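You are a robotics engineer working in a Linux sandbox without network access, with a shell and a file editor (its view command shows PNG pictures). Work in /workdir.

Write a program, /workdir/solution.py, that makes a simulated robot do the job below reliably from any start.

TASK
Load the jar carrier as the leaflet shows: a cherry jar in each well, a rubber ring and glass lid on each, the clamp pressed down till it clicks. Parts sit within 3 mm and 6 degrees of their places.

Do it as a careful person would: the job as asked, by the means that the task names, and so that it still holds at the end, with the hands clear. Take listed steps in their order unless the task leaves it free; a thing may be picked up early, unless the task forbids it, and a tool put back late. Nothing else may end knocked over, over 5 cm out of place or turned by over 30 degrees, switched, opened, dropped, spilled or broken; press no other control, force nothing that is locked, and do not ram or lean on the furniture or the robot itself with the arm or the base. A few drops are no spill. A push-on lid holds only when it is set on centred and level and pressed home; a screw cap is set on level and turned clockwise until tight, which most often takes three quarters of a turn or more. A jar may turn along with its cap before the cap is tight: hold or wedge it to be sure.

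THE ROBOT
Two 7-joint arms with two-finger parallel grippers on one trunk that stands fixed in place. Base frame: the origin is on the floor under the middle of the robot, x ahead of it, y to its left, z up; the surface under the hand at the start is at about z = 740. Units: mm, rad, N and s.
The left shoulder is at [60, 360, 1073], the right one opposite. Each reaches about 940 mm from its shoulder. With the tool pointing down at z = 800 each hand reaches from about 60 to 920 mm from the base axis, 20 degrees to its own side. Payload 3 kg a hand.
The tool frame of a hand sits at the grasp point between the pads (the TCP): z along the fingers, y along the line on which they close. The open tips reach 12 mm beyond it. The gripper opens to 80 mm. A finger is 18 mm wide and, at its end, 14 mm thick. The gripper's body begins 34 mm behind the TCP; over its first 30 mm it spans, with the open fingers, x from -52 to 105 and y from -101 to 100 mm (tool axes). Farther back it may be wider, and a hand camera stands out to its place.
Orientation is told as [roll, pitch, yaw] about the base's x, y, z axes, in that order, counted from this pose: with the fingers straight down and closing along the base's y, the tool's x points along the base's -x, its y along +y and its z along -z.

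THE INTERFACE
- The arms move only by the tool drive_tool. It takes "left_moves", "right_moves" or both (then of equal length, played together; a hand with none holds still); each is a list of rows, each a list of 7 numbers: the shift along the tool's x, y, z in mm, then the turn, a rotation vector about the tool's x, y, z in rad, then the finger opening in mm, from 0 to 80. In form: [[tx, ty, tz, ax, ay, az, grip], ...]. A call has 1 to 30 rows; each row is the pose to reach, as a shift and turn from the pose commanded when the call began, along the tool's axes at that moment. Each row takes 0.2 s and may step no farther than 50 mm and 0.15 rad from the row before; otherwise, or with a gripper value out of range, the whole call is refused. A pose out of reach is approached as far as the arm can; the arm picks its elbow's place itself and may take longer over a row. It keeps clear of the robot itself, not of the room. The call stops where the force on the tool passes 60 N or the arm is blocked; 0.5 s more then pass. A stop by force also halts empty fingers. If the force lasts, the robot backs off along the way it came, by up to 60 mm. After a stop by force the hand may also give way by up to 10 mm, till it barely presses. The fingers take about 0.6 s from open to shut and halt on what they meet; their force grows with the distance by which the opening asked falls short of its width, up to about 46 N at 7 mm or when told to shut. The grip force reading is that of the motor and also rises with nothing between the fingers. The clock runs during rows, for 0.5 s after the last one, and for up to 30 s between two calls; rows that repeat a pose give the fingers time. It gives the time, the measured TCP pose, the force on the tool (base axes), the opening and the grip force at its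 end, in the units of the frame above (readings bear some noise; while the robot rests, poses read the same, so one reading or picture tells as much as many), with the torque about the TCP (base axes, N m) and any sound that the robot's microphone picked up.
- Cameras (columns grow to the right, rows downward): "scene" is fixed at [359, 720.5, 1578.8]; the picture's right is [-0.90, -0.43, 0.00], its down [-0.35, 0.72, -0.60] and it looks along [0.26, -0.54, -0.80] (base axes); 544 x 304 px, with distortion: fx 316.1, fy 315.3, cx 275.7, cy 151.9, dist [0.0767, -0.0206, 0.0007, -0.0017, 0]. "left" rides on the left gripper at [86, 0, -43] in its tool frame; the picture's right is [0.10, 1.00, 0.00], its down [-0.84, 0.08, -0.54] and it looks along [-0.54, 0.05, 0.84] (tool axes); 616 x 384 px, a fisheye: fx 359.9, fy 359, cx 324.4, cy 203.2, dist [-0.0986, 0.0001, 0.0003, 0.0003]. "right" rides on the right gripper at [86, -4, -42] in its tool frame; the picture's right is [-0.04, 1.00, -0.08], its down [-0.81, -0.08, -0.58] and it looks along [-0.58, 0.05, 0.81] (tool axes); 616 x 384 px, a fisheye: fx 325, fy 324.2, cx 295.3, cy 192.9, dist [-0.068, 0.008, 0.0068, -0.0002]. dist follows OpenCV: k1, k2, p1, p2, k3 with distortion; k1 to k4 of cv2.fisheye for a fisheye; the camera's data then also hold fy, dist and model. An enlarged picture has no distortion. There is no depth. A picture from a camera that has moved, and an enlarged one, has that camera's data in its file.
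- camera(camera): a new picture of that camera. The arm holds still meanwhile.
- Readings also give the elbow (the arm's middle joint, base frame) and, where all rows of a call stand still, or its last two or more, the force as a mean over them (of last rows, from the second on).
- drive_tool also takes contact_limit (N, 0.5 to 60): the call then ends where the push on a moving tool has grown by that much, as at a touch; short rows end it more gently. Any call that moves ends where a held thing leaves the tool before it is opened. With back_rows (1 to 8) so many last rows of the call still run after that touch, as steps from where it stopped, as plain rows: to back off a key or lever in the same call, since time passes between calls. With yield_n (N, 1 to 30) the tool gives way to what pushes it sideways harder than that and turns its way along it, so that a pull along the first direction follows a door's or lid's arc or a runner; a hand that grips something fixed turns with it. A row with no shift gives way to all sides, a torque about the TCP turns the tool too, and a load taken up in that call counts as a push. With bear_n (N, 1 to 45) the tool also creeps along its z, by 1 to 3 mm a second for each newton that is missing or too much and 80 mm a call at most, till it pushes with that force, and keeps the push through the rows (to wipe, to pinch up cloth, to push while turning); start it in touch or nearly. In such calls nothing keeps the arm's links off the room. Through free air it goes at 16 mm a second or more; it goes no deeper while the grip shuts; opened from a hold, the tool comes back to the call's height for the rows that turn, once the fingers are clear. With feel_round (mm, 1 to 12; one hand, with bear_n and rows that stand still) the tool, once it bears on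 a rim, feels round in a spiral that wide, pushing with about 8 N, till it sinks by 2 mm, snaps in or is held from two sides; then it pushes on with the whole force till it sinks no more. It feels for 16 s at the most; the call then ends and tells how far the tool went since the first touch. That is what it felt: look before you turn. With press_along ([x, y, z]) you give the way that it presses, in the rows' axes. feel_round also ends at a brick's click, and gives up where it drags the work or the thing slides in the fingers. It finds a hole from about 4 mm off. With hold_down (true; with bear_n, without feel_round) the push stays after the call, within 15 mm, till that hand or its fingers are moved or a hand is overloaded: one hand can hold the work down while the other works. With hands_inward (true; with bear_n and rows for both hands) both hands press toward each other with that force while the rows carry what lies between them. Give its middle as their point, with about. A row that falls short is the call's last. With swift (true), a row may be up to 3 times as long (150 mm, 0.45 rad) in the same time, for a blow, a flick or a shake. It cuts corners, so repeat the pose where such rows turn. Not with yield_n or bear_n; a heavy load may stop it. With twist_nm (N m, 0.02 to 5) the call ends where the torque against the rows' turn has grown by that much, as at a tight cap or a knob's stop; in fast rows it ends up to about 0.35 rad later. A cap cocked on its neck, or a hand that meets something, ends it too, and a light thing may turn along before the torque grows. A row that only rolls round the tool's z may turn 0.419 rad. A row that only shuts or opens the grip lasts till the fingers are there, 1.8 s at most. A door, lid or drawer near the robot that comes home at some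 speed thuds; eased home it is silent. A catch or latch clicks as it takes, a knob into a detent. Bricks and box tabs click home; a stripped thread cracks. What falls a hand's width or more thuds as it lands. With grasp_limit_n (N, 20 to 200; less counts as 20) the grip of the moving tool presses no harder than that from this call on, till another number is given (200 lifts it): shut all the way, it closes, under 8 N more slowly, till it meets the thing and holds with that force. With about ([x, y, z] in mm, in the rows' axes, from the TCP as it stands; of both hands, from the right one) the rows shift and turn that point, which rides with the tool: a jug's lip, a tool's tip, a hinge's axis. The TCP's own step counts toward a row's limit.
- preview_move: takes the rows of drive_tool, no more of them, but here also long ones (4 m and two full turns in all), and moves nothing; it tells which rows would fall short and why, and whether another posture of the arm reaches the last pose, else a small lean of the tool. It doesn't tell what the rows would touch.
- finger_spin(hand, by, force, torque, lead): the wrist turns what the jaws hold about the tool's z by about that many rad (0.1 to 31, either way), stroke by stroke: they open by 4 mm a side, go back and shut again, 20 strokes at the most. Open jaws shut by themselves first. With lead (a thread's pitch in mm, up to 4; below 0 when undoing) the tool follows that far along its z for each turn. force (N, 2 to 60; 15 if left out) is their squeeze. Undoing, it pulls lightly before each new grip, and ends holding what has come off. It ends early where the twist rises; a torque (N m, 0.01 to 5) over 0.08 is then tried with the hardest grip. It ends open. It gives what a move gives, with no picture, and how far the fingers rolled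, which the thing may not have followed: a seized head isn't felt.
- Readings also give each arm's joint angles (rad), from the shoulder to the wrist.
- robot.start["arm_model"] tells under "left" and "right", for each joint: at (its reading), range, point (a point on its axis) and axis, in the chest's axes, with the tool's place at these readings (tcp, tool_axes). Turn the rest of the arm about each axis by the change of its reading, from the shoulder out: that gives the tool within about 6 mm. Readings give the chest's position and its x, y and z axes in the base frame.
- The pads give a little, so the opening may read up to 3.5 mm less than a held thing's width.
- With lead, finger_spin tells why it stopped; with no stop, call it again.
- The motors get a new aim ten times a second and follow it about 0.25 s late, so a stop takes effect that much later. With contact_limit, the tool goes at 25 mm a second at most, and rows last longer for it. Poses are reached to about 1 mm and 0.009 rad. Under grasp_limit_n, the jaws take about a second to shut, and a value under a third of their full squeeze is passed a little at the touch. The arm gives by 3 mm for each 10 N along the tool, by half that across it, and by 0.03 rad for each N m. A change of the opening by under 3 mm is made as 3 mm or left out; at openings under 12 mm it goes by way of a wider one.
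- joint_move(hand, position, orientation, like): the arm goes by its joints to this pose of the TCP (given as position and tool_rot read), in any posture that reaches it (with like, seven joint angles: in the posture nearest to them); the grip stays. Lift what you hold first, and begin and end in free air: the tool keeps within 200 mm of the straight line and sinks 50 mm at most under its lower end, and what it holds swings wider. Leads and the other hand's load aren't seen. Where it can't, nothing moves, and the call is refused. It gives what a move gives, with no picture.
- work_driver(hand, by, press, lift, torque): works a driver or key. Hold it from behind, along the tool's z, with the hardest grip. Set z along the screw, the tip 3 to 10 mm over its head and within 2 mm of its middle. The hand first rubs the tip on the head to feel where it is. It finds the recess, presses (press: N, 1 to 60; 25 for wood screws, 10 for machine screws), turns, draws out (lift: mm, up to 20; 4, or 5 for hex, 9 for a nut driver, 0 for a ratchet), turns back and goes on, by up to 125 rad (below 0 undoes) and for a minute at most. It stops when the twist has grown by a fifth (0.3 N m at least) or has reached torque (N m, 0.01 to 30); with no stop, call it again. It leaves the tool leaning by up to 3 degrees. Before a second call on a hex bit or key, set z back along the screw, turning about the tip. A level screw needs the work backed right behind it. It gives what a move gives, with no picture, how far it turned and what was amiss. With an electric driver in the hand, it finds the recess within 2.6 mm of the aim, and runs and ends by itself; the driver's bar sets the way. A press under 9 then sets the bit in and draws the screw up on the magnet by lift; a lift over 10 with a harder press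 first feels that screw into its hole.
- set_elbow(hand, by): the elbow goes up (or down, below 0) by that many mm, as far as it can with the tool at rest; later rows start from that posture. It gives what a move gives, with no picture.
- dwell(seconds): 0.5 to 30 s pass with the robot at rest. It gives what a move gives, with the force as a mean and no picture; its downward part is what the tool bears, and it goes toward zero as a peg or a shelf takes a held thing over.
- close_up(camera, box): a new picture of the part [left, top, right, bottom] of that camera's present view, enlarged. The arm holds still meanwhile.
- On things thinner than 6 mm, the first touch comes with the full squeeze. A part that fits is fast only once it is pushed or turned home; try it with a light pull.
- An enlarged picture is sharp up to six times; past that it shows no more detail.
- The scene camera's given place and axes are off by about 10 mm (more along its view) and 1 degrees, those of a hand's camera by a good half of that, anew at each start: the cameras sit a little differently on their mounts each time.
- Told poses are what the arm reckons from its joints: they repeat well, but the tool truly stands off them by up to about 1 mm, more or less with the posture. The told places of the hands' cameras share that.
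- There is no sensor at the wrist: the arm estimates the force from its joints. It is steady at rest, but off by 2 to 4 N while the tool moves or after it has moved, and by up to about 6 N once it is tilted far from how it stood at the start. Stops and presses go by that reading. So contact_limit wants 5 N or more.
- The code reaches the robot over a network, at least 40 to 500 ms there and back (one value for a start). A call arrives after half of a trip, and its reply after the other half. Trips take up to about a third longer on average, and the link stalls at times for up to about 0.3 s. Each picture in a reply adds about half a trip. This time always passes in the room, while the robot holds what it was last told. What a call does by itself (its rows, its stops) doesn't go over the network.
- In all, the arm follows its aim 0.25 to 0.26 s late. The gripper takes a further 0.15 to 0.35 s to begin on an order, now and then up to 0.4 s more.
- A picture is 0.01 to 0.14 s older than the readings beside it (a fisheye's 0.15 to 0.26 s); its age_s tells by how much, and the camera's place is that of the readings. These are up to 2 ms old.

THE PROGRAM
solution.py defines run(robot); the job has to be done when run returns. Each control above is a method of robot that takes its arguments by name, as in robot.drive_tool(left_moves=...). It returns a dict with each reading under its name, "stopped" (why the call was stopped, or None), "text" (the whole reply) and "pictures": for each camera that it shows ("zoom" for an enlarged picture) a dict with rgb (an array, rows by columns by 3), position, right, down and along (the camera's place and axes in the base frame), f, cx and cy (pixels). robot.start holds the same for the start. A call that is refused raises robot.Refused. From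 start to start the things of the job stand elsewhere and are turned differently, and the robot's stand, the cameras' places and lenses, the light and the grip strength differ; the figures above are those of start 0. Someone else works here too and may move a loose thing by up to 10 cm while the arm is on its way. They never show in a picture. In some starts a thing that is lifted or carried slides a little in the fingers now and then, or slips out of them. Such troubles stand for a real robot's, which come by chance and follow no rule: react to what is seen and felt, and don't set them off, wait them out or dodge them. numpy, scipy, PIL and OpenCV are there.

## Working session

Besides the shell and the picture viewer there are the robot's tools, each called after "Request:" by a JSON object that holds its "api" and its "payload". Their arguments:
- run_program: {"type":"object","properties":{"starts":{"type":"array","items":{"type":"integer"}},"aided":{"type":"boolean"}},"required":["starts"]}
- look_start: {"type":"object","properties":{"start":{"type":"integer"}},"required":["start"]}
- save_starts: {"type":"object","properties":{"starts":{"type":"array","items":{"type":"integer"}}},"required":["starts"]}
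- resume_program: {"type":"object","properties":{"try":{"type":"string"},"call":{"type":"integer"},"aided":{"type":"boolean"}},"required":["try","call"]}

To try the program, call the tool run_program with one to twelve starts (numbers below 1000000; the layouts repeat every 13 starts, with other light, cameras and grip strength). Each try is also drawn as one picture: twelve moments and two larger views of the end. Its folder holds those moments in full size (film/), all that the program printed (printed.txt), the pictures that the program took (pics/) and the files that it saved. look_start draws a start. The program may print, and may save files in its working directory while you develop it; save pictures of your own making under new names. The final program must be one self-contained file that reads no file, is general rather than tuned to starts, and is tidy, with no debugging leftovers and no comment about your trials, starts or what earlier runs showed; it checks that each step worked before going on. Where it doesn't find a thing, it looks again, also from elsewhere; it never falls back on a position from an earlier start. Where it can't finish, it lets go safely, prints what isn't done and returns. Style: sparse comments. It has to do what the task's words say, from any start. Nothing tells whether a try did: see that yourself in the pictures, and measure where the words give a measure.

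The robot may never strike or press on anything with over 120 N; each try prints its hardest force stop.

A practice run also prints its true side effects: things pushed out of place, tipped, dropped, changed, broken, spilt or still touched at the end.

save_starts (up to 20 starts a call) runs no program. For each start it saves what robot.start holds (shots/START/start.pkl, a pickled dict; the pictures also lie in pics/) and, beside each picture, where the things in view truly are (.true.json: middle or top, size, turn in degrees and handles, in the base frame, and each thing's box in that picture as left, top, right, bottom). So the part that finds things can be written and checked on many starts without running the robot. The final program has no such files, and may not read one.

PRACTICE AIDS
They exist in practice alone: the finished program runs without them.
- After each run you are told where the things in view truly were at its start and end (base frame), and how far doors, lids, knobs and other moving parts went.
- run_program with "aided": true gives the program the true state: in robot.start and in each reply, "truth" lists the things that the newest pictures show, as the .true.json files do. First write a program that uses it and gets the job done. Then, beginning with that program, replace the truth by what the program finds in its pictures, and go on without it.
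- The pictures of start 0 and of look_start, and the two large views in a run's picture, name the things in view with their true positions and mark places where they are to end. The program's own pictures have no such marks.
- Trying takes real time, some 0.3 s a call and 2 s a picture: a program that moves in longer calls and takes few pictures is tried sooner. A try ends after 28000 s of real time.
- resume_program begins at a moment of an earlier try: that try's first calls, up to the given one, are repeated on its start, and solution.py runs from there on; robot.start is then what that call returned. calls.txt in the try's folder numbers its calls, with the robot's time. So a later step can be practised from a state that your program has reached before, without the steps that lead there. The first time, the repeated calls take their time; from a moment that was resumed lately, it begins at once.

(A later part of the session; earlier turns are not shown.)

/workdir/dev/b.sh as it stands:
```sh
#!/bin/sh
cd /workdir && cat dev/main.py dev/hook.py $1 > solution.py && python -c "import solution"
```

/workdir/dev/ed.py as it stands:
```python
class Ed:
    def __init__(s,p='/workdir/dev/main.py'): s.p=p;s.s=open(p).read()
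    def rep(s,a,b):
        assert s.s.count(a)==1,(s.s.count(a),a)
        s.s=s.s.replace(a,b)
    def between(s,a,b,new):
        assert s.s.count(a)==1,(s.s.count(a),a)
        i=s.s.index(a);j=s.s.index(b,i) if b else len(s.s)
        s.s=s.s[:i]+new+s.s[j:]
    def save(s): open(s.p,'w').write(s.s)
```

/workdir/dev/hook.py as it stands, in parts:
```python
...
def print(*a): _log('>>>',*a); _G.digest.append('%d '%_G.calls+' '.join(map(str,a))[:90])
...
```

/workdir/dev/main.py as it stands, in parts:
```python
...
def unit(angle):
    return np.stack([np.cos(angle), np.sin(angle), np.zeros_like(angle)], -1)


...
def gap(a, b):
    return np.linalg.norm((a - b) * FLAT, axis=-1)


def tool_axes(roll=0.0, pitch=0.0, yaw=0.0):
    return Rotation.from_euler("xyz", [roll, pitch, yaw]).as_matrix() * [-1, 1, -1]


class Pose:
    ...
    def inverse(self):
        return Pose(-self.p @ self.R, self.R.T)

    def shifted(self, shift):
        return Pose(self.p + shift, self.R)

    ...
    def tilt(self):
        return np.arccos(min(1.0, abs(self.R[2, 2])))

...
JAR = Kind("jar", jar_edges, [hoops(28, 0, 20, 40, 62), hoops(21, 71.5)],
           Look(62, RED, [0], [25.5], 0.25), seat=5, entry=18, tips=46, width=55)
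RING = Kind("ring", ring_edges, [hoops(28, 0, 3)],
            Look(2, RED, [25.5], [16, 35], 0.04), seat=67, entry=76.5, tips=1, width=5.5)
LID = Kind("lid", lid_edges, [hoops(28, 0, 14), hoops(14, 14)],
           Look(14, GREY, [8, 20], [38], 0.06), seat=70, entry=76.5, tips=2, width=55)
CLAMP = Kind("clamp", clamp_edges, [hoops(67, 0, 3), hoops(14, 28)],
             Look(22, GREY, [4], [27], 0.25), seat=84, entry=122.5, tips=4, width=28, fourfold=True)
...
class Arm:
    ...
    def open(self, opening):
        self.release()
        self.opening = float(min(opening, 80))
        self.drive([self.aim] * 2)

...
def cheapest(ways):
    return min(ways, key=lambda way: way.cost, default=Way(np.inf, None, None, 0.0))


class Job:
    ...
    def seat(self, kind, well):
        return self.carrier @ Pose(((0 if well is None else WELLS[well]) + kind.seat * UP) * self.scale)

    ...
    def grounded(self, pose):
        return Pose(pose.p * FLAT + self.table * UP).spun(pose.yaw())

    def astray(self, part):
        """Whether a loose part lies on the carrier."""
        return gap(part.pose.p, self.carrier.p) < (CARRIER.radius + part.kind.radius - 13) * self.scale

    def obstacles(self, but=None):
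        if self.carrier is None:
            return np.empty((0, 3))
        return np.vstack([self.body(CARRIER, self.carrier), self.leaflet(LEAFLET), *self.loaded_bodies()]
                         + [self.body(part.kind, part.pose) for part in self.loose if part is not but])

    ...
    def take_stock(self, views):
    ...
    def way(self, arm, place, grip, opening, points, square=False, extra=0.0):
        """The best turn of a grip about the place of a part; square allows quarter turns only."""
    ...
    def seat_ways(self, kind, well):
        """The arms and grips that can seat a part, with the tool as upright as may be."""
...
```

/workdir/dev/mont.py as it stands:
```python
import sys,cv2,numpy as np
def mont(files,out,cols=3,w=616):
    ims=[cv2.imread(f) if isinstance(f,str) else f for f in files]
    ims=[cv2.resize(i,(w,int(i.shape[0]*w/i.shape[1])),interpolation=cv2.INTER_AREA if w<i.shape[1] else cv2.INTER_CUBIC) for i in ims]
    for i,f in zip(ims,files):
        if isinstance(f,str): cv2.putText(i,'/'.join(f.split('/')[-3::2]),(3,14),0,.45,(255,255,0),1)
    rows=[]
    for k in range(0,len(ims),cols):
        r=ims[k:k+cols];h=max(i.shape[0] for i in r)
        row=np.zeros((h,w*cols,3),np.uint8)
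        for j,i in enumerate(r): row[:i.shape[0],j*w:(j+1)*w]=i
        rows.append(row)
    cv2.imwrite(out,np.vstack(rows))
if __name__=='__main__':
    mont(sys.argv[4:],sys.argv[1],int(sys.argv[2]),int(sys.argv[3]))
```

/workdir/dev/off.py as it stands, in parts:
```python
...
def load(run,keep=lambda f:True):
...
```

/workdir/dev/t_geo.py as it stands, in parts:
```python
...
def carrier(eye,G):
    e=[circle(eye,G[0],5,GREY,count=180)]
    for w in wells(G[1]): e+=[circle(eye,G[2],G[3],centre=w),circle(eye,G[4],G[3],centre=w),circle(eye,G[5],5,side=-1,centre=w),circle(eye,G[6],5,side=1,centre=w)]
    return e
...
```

```bash
cd /workdir/runs; grep -v circle_part 018_start2/log.txt | cut -c1-330 | sed -n 1,60p; tail -22 018_start6/log.txt | head -12 | cut -c1-300
```

```text
[19 24s] take_stock 
   stock jar(360,315)/6 jar(367,627)/0 jar(417,467)/7 jar(337,410)/8 clamp(555,535)/5 ring(535,-165)/8 ring(625,-185)/11 ring(722,-125)/12 ring(842,-35)/18 lid(500,-107)/7 lid(495,-20)/7 lid(650,15)/10 lid(400,187)/7 carrier(567,295)/9 table 740.0 scale 1.000 (733.0, 0.99)
[19 24s] touch_table left
   lower 23 left 18.7 xy [-0.1  0.2] z 5.7 F [-0.5, -1.2, 1.1] stopped in row 22 
   -> 733.7
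[24 44s] touch_table right
   lower 31 left 18.7 xy [0.2 0. ] z 5.7 F [-0.2, -1.5, 2.5] stopped in row 21 
   -> 733.7
[32 67s] calibrate right
   elbow 56 right [-0.298, 0.508, 0.553] [-0.171, 0.475, 0.422]
   ! 56 None ['right hand out of reach, approached as far as the arm can: row 1']
   elbow 59 right [-0.368, 0.595, 0.686] [-0.037, 0.492, 0.337]
   ! 59 None ['right hand out of reach, approached as far as the arm can: row 1']
   -> 0.9918 [ 3.2 -1.8 -5.1]
[73 131s] calibrate left
   elbow 89 left [-0.002, 0.545, 0.731] [0.398, 0.428, 0.318]
   ! 89 None ['left hand out of reach, approached as far as the arm can: row 1']
   -> 0.9938 [0.1 1.3 7.4]
[90 162s] take_stock 
   stock jar(362,320)/1 jar(367,625)/3 jar(420,472)/1 jar(340,415)/3 clamp(557,542)/2 ring(542,-165)/1 ring(635,-185)/1 ring(735,-125)/2 ring(860,-30)/0 lid(660,17)/1 lid(507,-105)/1 lid(500,-15)/1 lid(405,192)/0 carrier(570,300)/5 table 733.7 scale 0.993 (733.0, 0.99)
   fit 92 check_carrier carrier q 0.08 moved [-2.   8.  -1.1] err [-92.  -12.   -0.4] tilt 0.0/0 dyaw 16.1
   fit 93 check_carrier plate q 0.98 moved [-11.1  26.3  -0.1] err [-1.1  1.3  0.6] tilt 0.0/0
   fit 95 check_carrier carrier q 0.67 moved [ 0.7  0.  -0.4] err [-0.4  1.3  0.3] tilt 0.0/0 dyaw 0.2
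[95 173s] load jar 3
   fit 98 inspect jar q 0.94 moved [ 1.5  1.9 -0. ] err [0.5 0.4 1.2] tilt 0.0/0
[98 177s] pick jar[422. 474. 734.] left cost 0 lean 0
   lower 100 left -0.5 xy [-0.  -0.1] z 57.2 F [-0.4, -0.2, 2.4] 
   -> w 54.0 rot [  -0.3    0.1 -135. ]
[102 186s] put left 3
   fit 104 check_hold jar q 0.94 moved [0.4 0.6 0.8] err [-0.9  0.3  1.4] tilt 0.3/0
   fit 105 check_seat carrier q 0.84 moved [-0.3 -0.6 -0.3] err [-0.7  0.7  0.5] tilt 0.0/0 dyaw 0.1
   lower 107 left 0.6 xy [ 0.9 -0.3] z 62.4 F [-1.0, 0.2, 1.8] stopped in row 20 
   fit 110 check_seated jar q 0.99 moved [0.2 0.4 0.7] err [0.  0.2 1.5] tilt 0.2/0
[110 201s] load jar 0
   fit 113 inspect jar q 0.96 moved [0.5 0.4 0. ] err [-1.   0.4  1.2] tilt 0.0/0
[113 207s] pick jar[363. 320. 734.] left cost 4 lean 0
   lower 115 left 0.7 xy [ 0.9 -0.2] z 58.4 F [-1.0, 0.1, 1.2] 
   -> w 54.0 rot [ 0.   0.1 -0.2]
[117 215s] put left 0
   fit 119 check_hold jar q 0.97 moved [-0.1  0.3 -0.6] err [-0.7  0.6  0.5] tilt 0.3/0
   fit 120 check_seat carrier q 0.87 moved [ 0.3 -0.2 -0.3] err [-0.4  0.6  0.4] tilt 0.0/0 dyaw 0.3
>>> F:drop jar
>>> Setback: the jar is not in the fingers
   fit 130 check_carrier carrier q 0.71 moved [ 2.9 -0.3 -0.1] err [-0.1  0.3  0.7] tilt 0.0/0 dyaw 0.3
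[151 265s] take_stock 
   stock jar(702,372)/18 jar(340,415)/3 jar(365,625)/4 jar(677,327)/33 clamp(557,542)/2 ring(635,-185)/1 ring(542,-167)/1 ring(735,-125)/2 ring(860,-30)/0 lid(660,17)/1 lid(505,-107)/4 lid(405,195)/2 lid(502,-15)/1 carrier(659,320)/0 table 733.7 scale 0.993 (733.0, 0.99)
[151 265s] load jar 0
>>> Setback: no hand can reach the seat of the jar
   fit 155 check_carrier carrier q 0.71 moved [0.1 0.4 0.2] err [0.  0.7 0.9] tilt 0.0/0 dyaw 0.3
[176 304s] take_stock 
   stock jar(702,372)/18 jar(677,327)/33 jar(367,627)/0 jar(335,417)/4 clamp(555,542)/3 ring(635,-185)/1 ring(542,-165)/1 ring(860,-30)/0 ring(735,-122)/0 lid(657,20)/2 lid(405,195)/2 lid(505,-105)/2 lid(500,-15)/1 carrier(660,320)/0 table 733.7 scale 0.993 (733.0, 0.99)
[176 304s] load jar 0
>>> Setback: no hand can reach the seat of the jar
   fit 180 check_carrier carrier q 0.71 moved [-0.1 -0.1  0.1] err [-0.1  0.6  0.9] tilt 0.0/0 dyaw 0.2
[201 341s] take_stock 
   stock jar(702,372)/18 jar(677,327)/33 jar(365,625)/4 jar(337,415)/3 clamp(557,542)/2 ring(542,-165)/1 ring(635,-185)/1 ring(735,-122)/0 ring(857,-30)/2 lid(505,-105)/2 lid(657,17)/2 lid(500,-15)/1 lid(402,190)/3 carrier(659,320)/0 table 733.7 scale 0.993 (733.0, 0.99)
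[201 341s] load jar 0
>>> Setback: no hand can reach the seat of the jar
   fit 205 check_carrier carrier q 0.71 moved [ 2.6 -0.1  0.2] err [0.  0.5 0.9] tilt 0.0/0 dyaw 0.3
[226 382s] take_stock 
   fit 125 check_carrier carrier q 0.73 moved [-0.  -0.3  0. ] err [-0.7 -0.1  0.8] tilt 0.0/0 dyaw -0.2
[146 264s] take_stock 
   stock jar(544,259)/21 jar(522,295)/20 jar(367,582)/8 clamp(597,575)/5 ring(647,432)/2 ring(760,92)/1 ring(692,160)/1 ring(387,-10)/2 lid(505,2)/2 lid(612,0)/2 lid(445,-145)/5 lid(335,245)/5 carrier(498,310)/0 table 742.7 scale 1.027 (742.0, 1.025)
[146 264s] load jar 3
>>> Setback: no hand can reach the seat of the jar
   fit 150 check_carrier carrier q 0.72 moved [ 2.1  0.1 -0.2] err [-1.1  0.   0.6] tilt 0.0/0 dyaw -0.2
[171 305s] take_stock 
   stock jar(544,259)/21 jar(522,295)/20 jar(370,577)/5 jar(277,567)/10 clamp(602,575)/0 ring(647,430)/3 ring(387,-12)/3 ring(760,92)/1 ring(692,157)/2 lid(505,0)/1 lid(612,0)/2 lid(447,-145)/2 lid(337,240)/3 carrier(497,311)/1 table 742.7 scale 1.027 (742.0, 1.025)
[171 305s] load jar 3
>>> Setback: no hand can reach the seat of the jar
   fit 175 check_carrier carrier q 0.74 moved [3.3 0.3 0.5] err [-0.3  0.3  1.3] tilt 0.0/0 dyaw -0.2
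[196 345s] take_stock 
```

View /workdir/runs/018_start2/film.png

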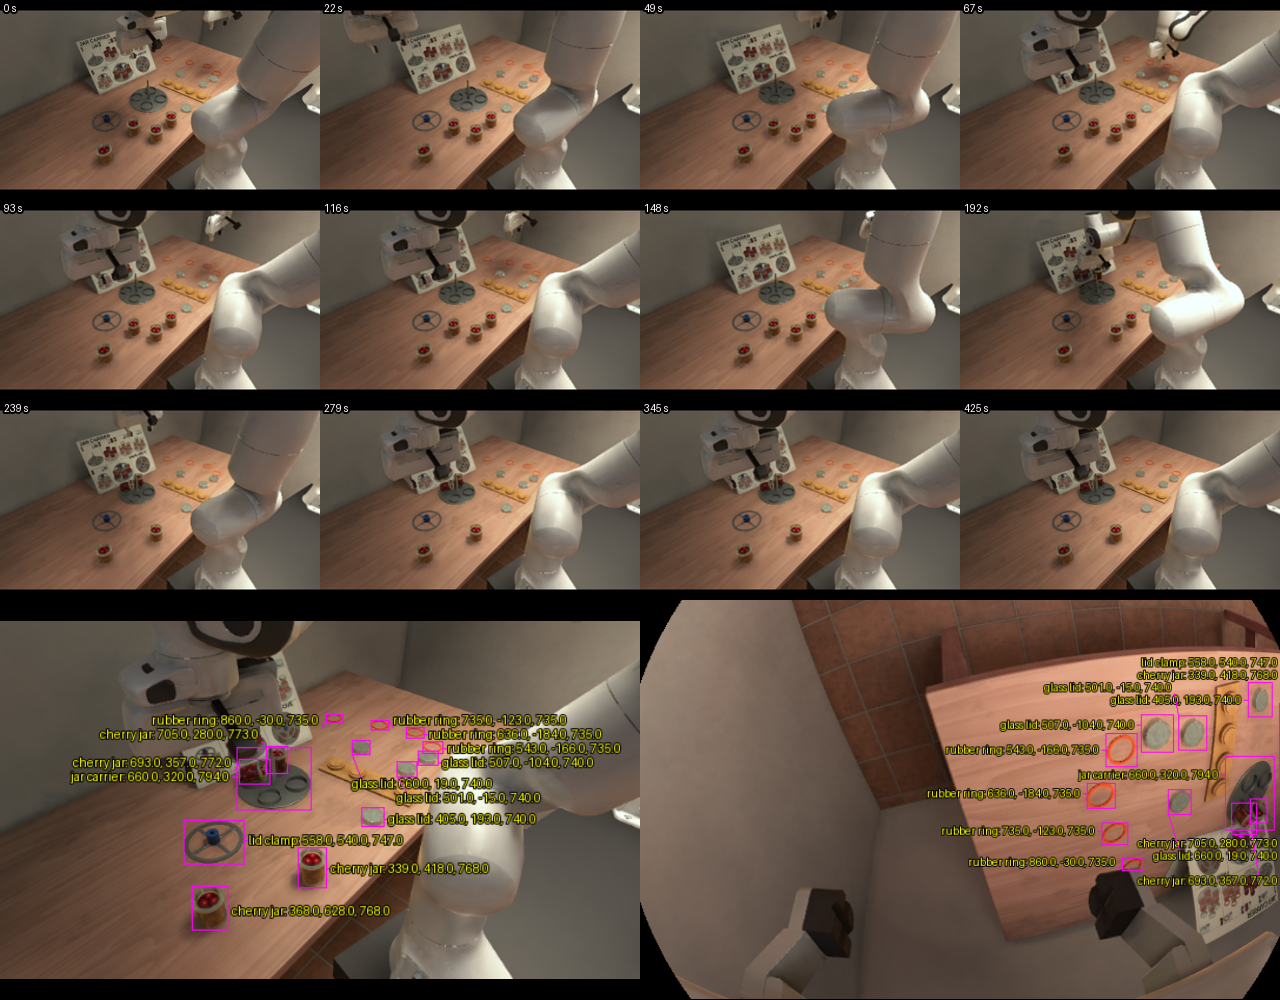

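```bash
cd /workdir/dev; cat layouts.py | head -30; cat off.py; ls ../shots | head -50 | tr '\n' ' '; python - <<'EOF'
import json,glob
for s in range(13):
    T={}
    for f in glob.glob(f'/workdir/shots/{s}/pics/*.true.json'):
        d=json.load(open(f))
        for t in (d if isinstance(d,list) else d.get('things',d)):
            if t['name'] in('jar carrier','leaflet'): T[t['name']]=t
    print(s,[(k,v['centre'],v.get('yaw')) for k,v in sorted(T.items())])
EOF
```

```text
import json,glob,pickle,numpy as np
from PIL import Image
for s in range(20):
    T={}
    for c in ['scene','left','right']:
        for t in json.load(open(f'shots/{s}/pics/000_{c}.true.json'))['things']:
            T[(t['name'],tuple(t.get('centre',t.get('top'))))]=t
    d=pickle.load(open(f'shots/{s}/start.pkl','rb'))
    print('--',s,d['left_position'],d['right_position'],d['pictures']['scene']['position'],[ (k,p['rgb'].shape,p['f'],p['model']) for k,p in d['pictures'].items()])
    for k in sorted(T):
        t=T[k]; print('   ',t['name'],t.get('centre'),t['size'],t['yaw'],t['tilt'],t['foot_top_z'],{a:b for a,b in t.items() if a not in('name','centre','size','yaw','tilt','foot_top_z','box')})
import pickle,warnings,types,glob,sys
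from main import *
from mont import mont
warnings.simplefilter('ignore');np.set_printoptions(precision=1,suppress=True,linewidth=200)
N={'ring':'rubber ring','lid':'glass lid','jar':'cherry jar','clamp':'lid clamp','carrier':'jar carrier'}
K={k.name:k for k in(JAR,RING,LID,CLAMP,CARRIER)}
def load(run,keep=lambda f:True):
    for path in sorted(glob.glob(f'/workdir/runs/{run}/fits.pkl')):
        F,P=pickle.load(open(path,'rb'))
        for f in F:
            f['call']=f['views'][-1]['call'];f['run']=path.split('/')[-2]
            if not keep(f): continue
            V=[]
            for d in f['views']:
                pic=dict(P[d['call']]);pic['rgb']=cv2.imdecode(pic['rgb'],1)
                v=View(types.SimpleNamespace(told_mount=Pose(*d['told']),mount=Pose(*d['mount']),side=d['side']),pic)
                v.raw=v.log.copy();v.log[np.unpackbits(d['mask'])[:v.log.size//3].reshape(v.log.shape[:2])>0]=np.nan;V.append(v)
            f['V']=V;f['v']=V[-1];yield f
def truth(v,name,pose):
    T=[t for t in v.picture['truth'] if t['name']==N[name]]
    return min(T,key=lambda t:np.linalg.norm(t['centre']-pose.p-K[name].height/2*UP)) if T else None
def err(v,name,pose,scale):
    t=truth(v,name,pose)
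    return pose(K[name].height*scale/2*UP)-t['centre'] if t else np.full(3,np.nan)
def draw(v,shape,pose,scale,txt=''):
    im=np.ascontiguousarray(v.picture['rgb'][...,::-1]).copy();im[np.isnan(v.log[...,0])]//=2
    e=np.vstack(shape(pose.inverse()(v.camera().p)/scale))
    for u in v.project(pose(e[:,:3]*scale)):
        if abs(u).max()<5000: cv2.circle(im,tuple((u*8).round().astype(int).tolist()),12,(0,255,0),-1,cv2.LINE_AA,3)
    cv2.putText(im,txt,(4,24),0,.8,(255,255,0),2);return im
if __name__=='__main__':
    ims=[]
    for a in sys.argv[3:]:
        run,calls=a.split(':');calls=[int(c) for c in calls.split(',')];seen=set()
        for f in load(run,lambda f:f['call'] in calls and f['name']!='survey'):
            if f['call'] in seen: continue
            seen.add(f['call']);ims.append(draw(f['v'],K[f['name']].edges,Pose(*f['result']),f['scale'],'%s %d %s %.2f'%(f['run'][9:],f['call'],f['where'],f['q'])))
    mont(ims,'/workdir/pics/show.png',int(sys.argv[1]),int(sys.argv[2]))
0 1 10 11 12 13 14 15 16 17 18 19 2 3 4 5 6 7 8 9 0 [('jar carrier', [717.0, 199.0, 800.0], -82.0)]
1 [('jar carrier', [513.0, 199.0, 804.0], -69.0), ('leaflet', [833.0, 324.0, 870.0], -81.0)]
2 [('jar carrier', [575.0, 301.0, 794.0], -87.0), ('leaflet', [862.0, 306.0, 856.0], -85.0)]
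3 [('jar carrier', [622.0, 295.0, 793.0], 1.0)]
4 [('jar carrier', [516.0, 239.0, 803.0], -83.0), ('leaflet', [870.0, 302.0, 865.0], -76.0)]
5 [('jar carrier', [582.0, 362.0, 810.0], -99.0)]
6 [('jar carrier', [499.0, 311.0, 805.0], -94.0), ('leaflet', [839.0, 363.0, 867.0], -78.0)]
7 [('jar carrier', [686.0, 148.0, 796.0], -99.0)]
8 [('jar carrier', [532.0, 331.0, 792.0], -78.0), ('leaflet', [888.0, 329.0, 858.0], -79.0)]
9 [('jar carrier', [741.0, 218.0, 803.0], -88.0)]
10 [('jar carrier', [750.0, 64.0, 808.0], -19.0)]
11 [('jar carrier', [668.0, 145.0, 812.0], -77.0), ('leaflet', [940.0, 163.0, 893.0], -91.0)]
12 [('jar carrier', [513.0, 396.0, 799.0], -64.0), ('leaflet', [839.0, 553.0, 865.0], -67.0)]
```

```bash
cd /workdir/dev; cat > t_reach.py <<'EOF'
from off import *
RUNS={0:'016_start26',1:'016_start1',2:'016_start28',3:'016_start29',4:'015_start4',5:'016_start5',6:'016_start6',7:'016_start7',8:'016_start8',9:'016_start22',10:'016_start10',11:'016_start24',12:'016_start25'}
def make(s):
    job=Job(types.SimpleNamespace(start=pickle.load(open(f'/workdir/shots/{s}/start.pkl','rb'))))
    F=list(load(RUNS[s],lambda f:f['name']=='survey' or f['where']=='check_carrier'))
    sv=[f for f in F if f['name']=='survey'][1];cc=[f for f in F if f['name']!='survey'][0]
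    job.table,job.scale=sv['table'],sv['scale'];job.take_stock(sv['V']);job.carrier=job.grounded(Pose(*cc['result']));job.views=sv['V']
    return job
if __name__=='__main__':
  for s in map(int,sys.argv[1:]):
    job=make(s);c0=job.carrier;loose=list(job.loose);out=[]
    for a in [None]+list(range(0,360,45)):
        for d in (100,80,60,40,0):
            job.carrier=c0.shifted(0 if a is None else d*unit(np.radians(a)))
            if job.leaflet.inverse()(job.carrier.p)[0]<-100*job.scale: break
        job.loaded=[];job.loose=[p for p in loose if gap(p.pose.p,job.carrier.p)>(100+p.kind.radius)*job.scale]
        wells=sorted(range(4),key=lambda w:-job.seat(JAR,w).p[0]);r={}
        for kind,well in list(itertools.product((JAR,RING,LID),wells))+[(CLAMP,None)]:
            try: w=cheapest(job.seat_ways(kind,well));v=np.degrees(w.grip.tilt())
            except Setback: v=999
            r[kind.name[0]]=max(r.get(kind.name[0],0),v);job.loaded.append((kind,well))
            mine=sorted((p for p in job.loose if p.kind is kind),key=lambda p:gap(p.pose.p,job.carrier.p))
            if mine: job.loose.remove(mine[0])
        r['v']=999*(cheapest(job.way(arm,job.carrier,Pose((-40,0,210),tool_axes()),80,job.obstacles()) for arm in job.arms).cost==np.inf)
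        out.append('%s/%d:%s'%(a,d,','.join('%s%.0f'%kv for kv in r.items() if kv[1]>1)))
    print(s,c0.p[:2].round(),'gap %.0f'%-job.leaflet.inverse()(c0.p)[0],' '.join(out),flush=True)
EOF
(python t_reach.py 0 1 2 3 4 5 6 & python t_reach.py 7 8 9 10 11 12; wait) | sort -n
```

```text
0 [717. 199.] gap 207 None/100: 0/100:j46,r9,l14 45/100: 90/100: 135/100: 180/100: 225/100: 270/100: 315/100:j9,l14
1 [512. 199.] gap 241 None/100: 0/100: 45/100: 90/100: 135/100: 180/100: 225/100: 270/100: 315/100:
2 [576. 301.] gap 197 None/100: 0/80: 45/100: 90/100: 135/100: 180/100: 225/100: 270/100: 315/100:
3 [622. 295.] gap 166 None/100: 0/60: 45/80: 90/100: 135/100: 180/100: 225/100: 270/100: 315/80:
4 [517. 239.] gap 271 None/100: 0/100: 45/100: 90/100: 135/100: 180/100: 225/100: 270/100: 315/100:
5 [582. 362.] gap 178 None/100: 0/60: 45/80: 90/100: 135/100: 180/100: 225/100: 270/100: 315/100:
6 [499. 312.] gap 253 None/100: 0/100: 45/100: 90/100: 135/100: 180/100: 225/100: 270/100: 315/100:
7 [685. 149.] gap 207 None/100: 0/80: 45/100: 90/100: 135/100: 180/100: 225/100: 270/100: 315/100:j9,l9
8 [532. 331.] gap 259 None/100: 0/100: 45/100: 90/100: 135/100: 180/100: 225/100: 270/100: 315/100:
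9 [742. 219.] gap 170 None/100: 0/60:j9,l9 45/80: 90/100: 135/100: 180/100: 225/100: 270/100: 315/100:j46,r14,l14
10 [750.  64.] gap 211 None/100: 0/100:j999,r999,l999,c14,v999 45/100:j999,r14,l14 90/100: 135/100: 180/100: 225/100: 270/100:j9,r9,l14 315/100:j999,r999,l999,c14,v999
11 [668. 144.] gap 171 None/100: 0/60: 45/100: 90/100: 135/100: 180/100: 225/100: 270/100: 315/80:
12 [513. 396.] gap 270 None/100: 0/100: 45/100: 90/100: 135/100: 180/100: 225/100: 270/100: 315/100:
```

```bash
cd /workdir/dev; cat > e4.py <<'EOF'
from ed import Ed
e=Ed()
e.rep('''    def obstacles(self, but=None):''','''    def obstacles(self, *but):''')
e.rep('''for part in self.loose if part is not but])''','''for part in self.loose if part not in but])''')
e.rep('''        seat, points, ways = self.seat(kind, well), self.obstacles(), []
''','''        seat, ways = self.seat(kind, well), []
        points = self.obstacles(*(part for part in self.loose if part.kind is kind and self.astray(part)))
''')
e.save()
EOF
python e4.py && rm e4.py; sh b.sh
```

```text
(no output)
```

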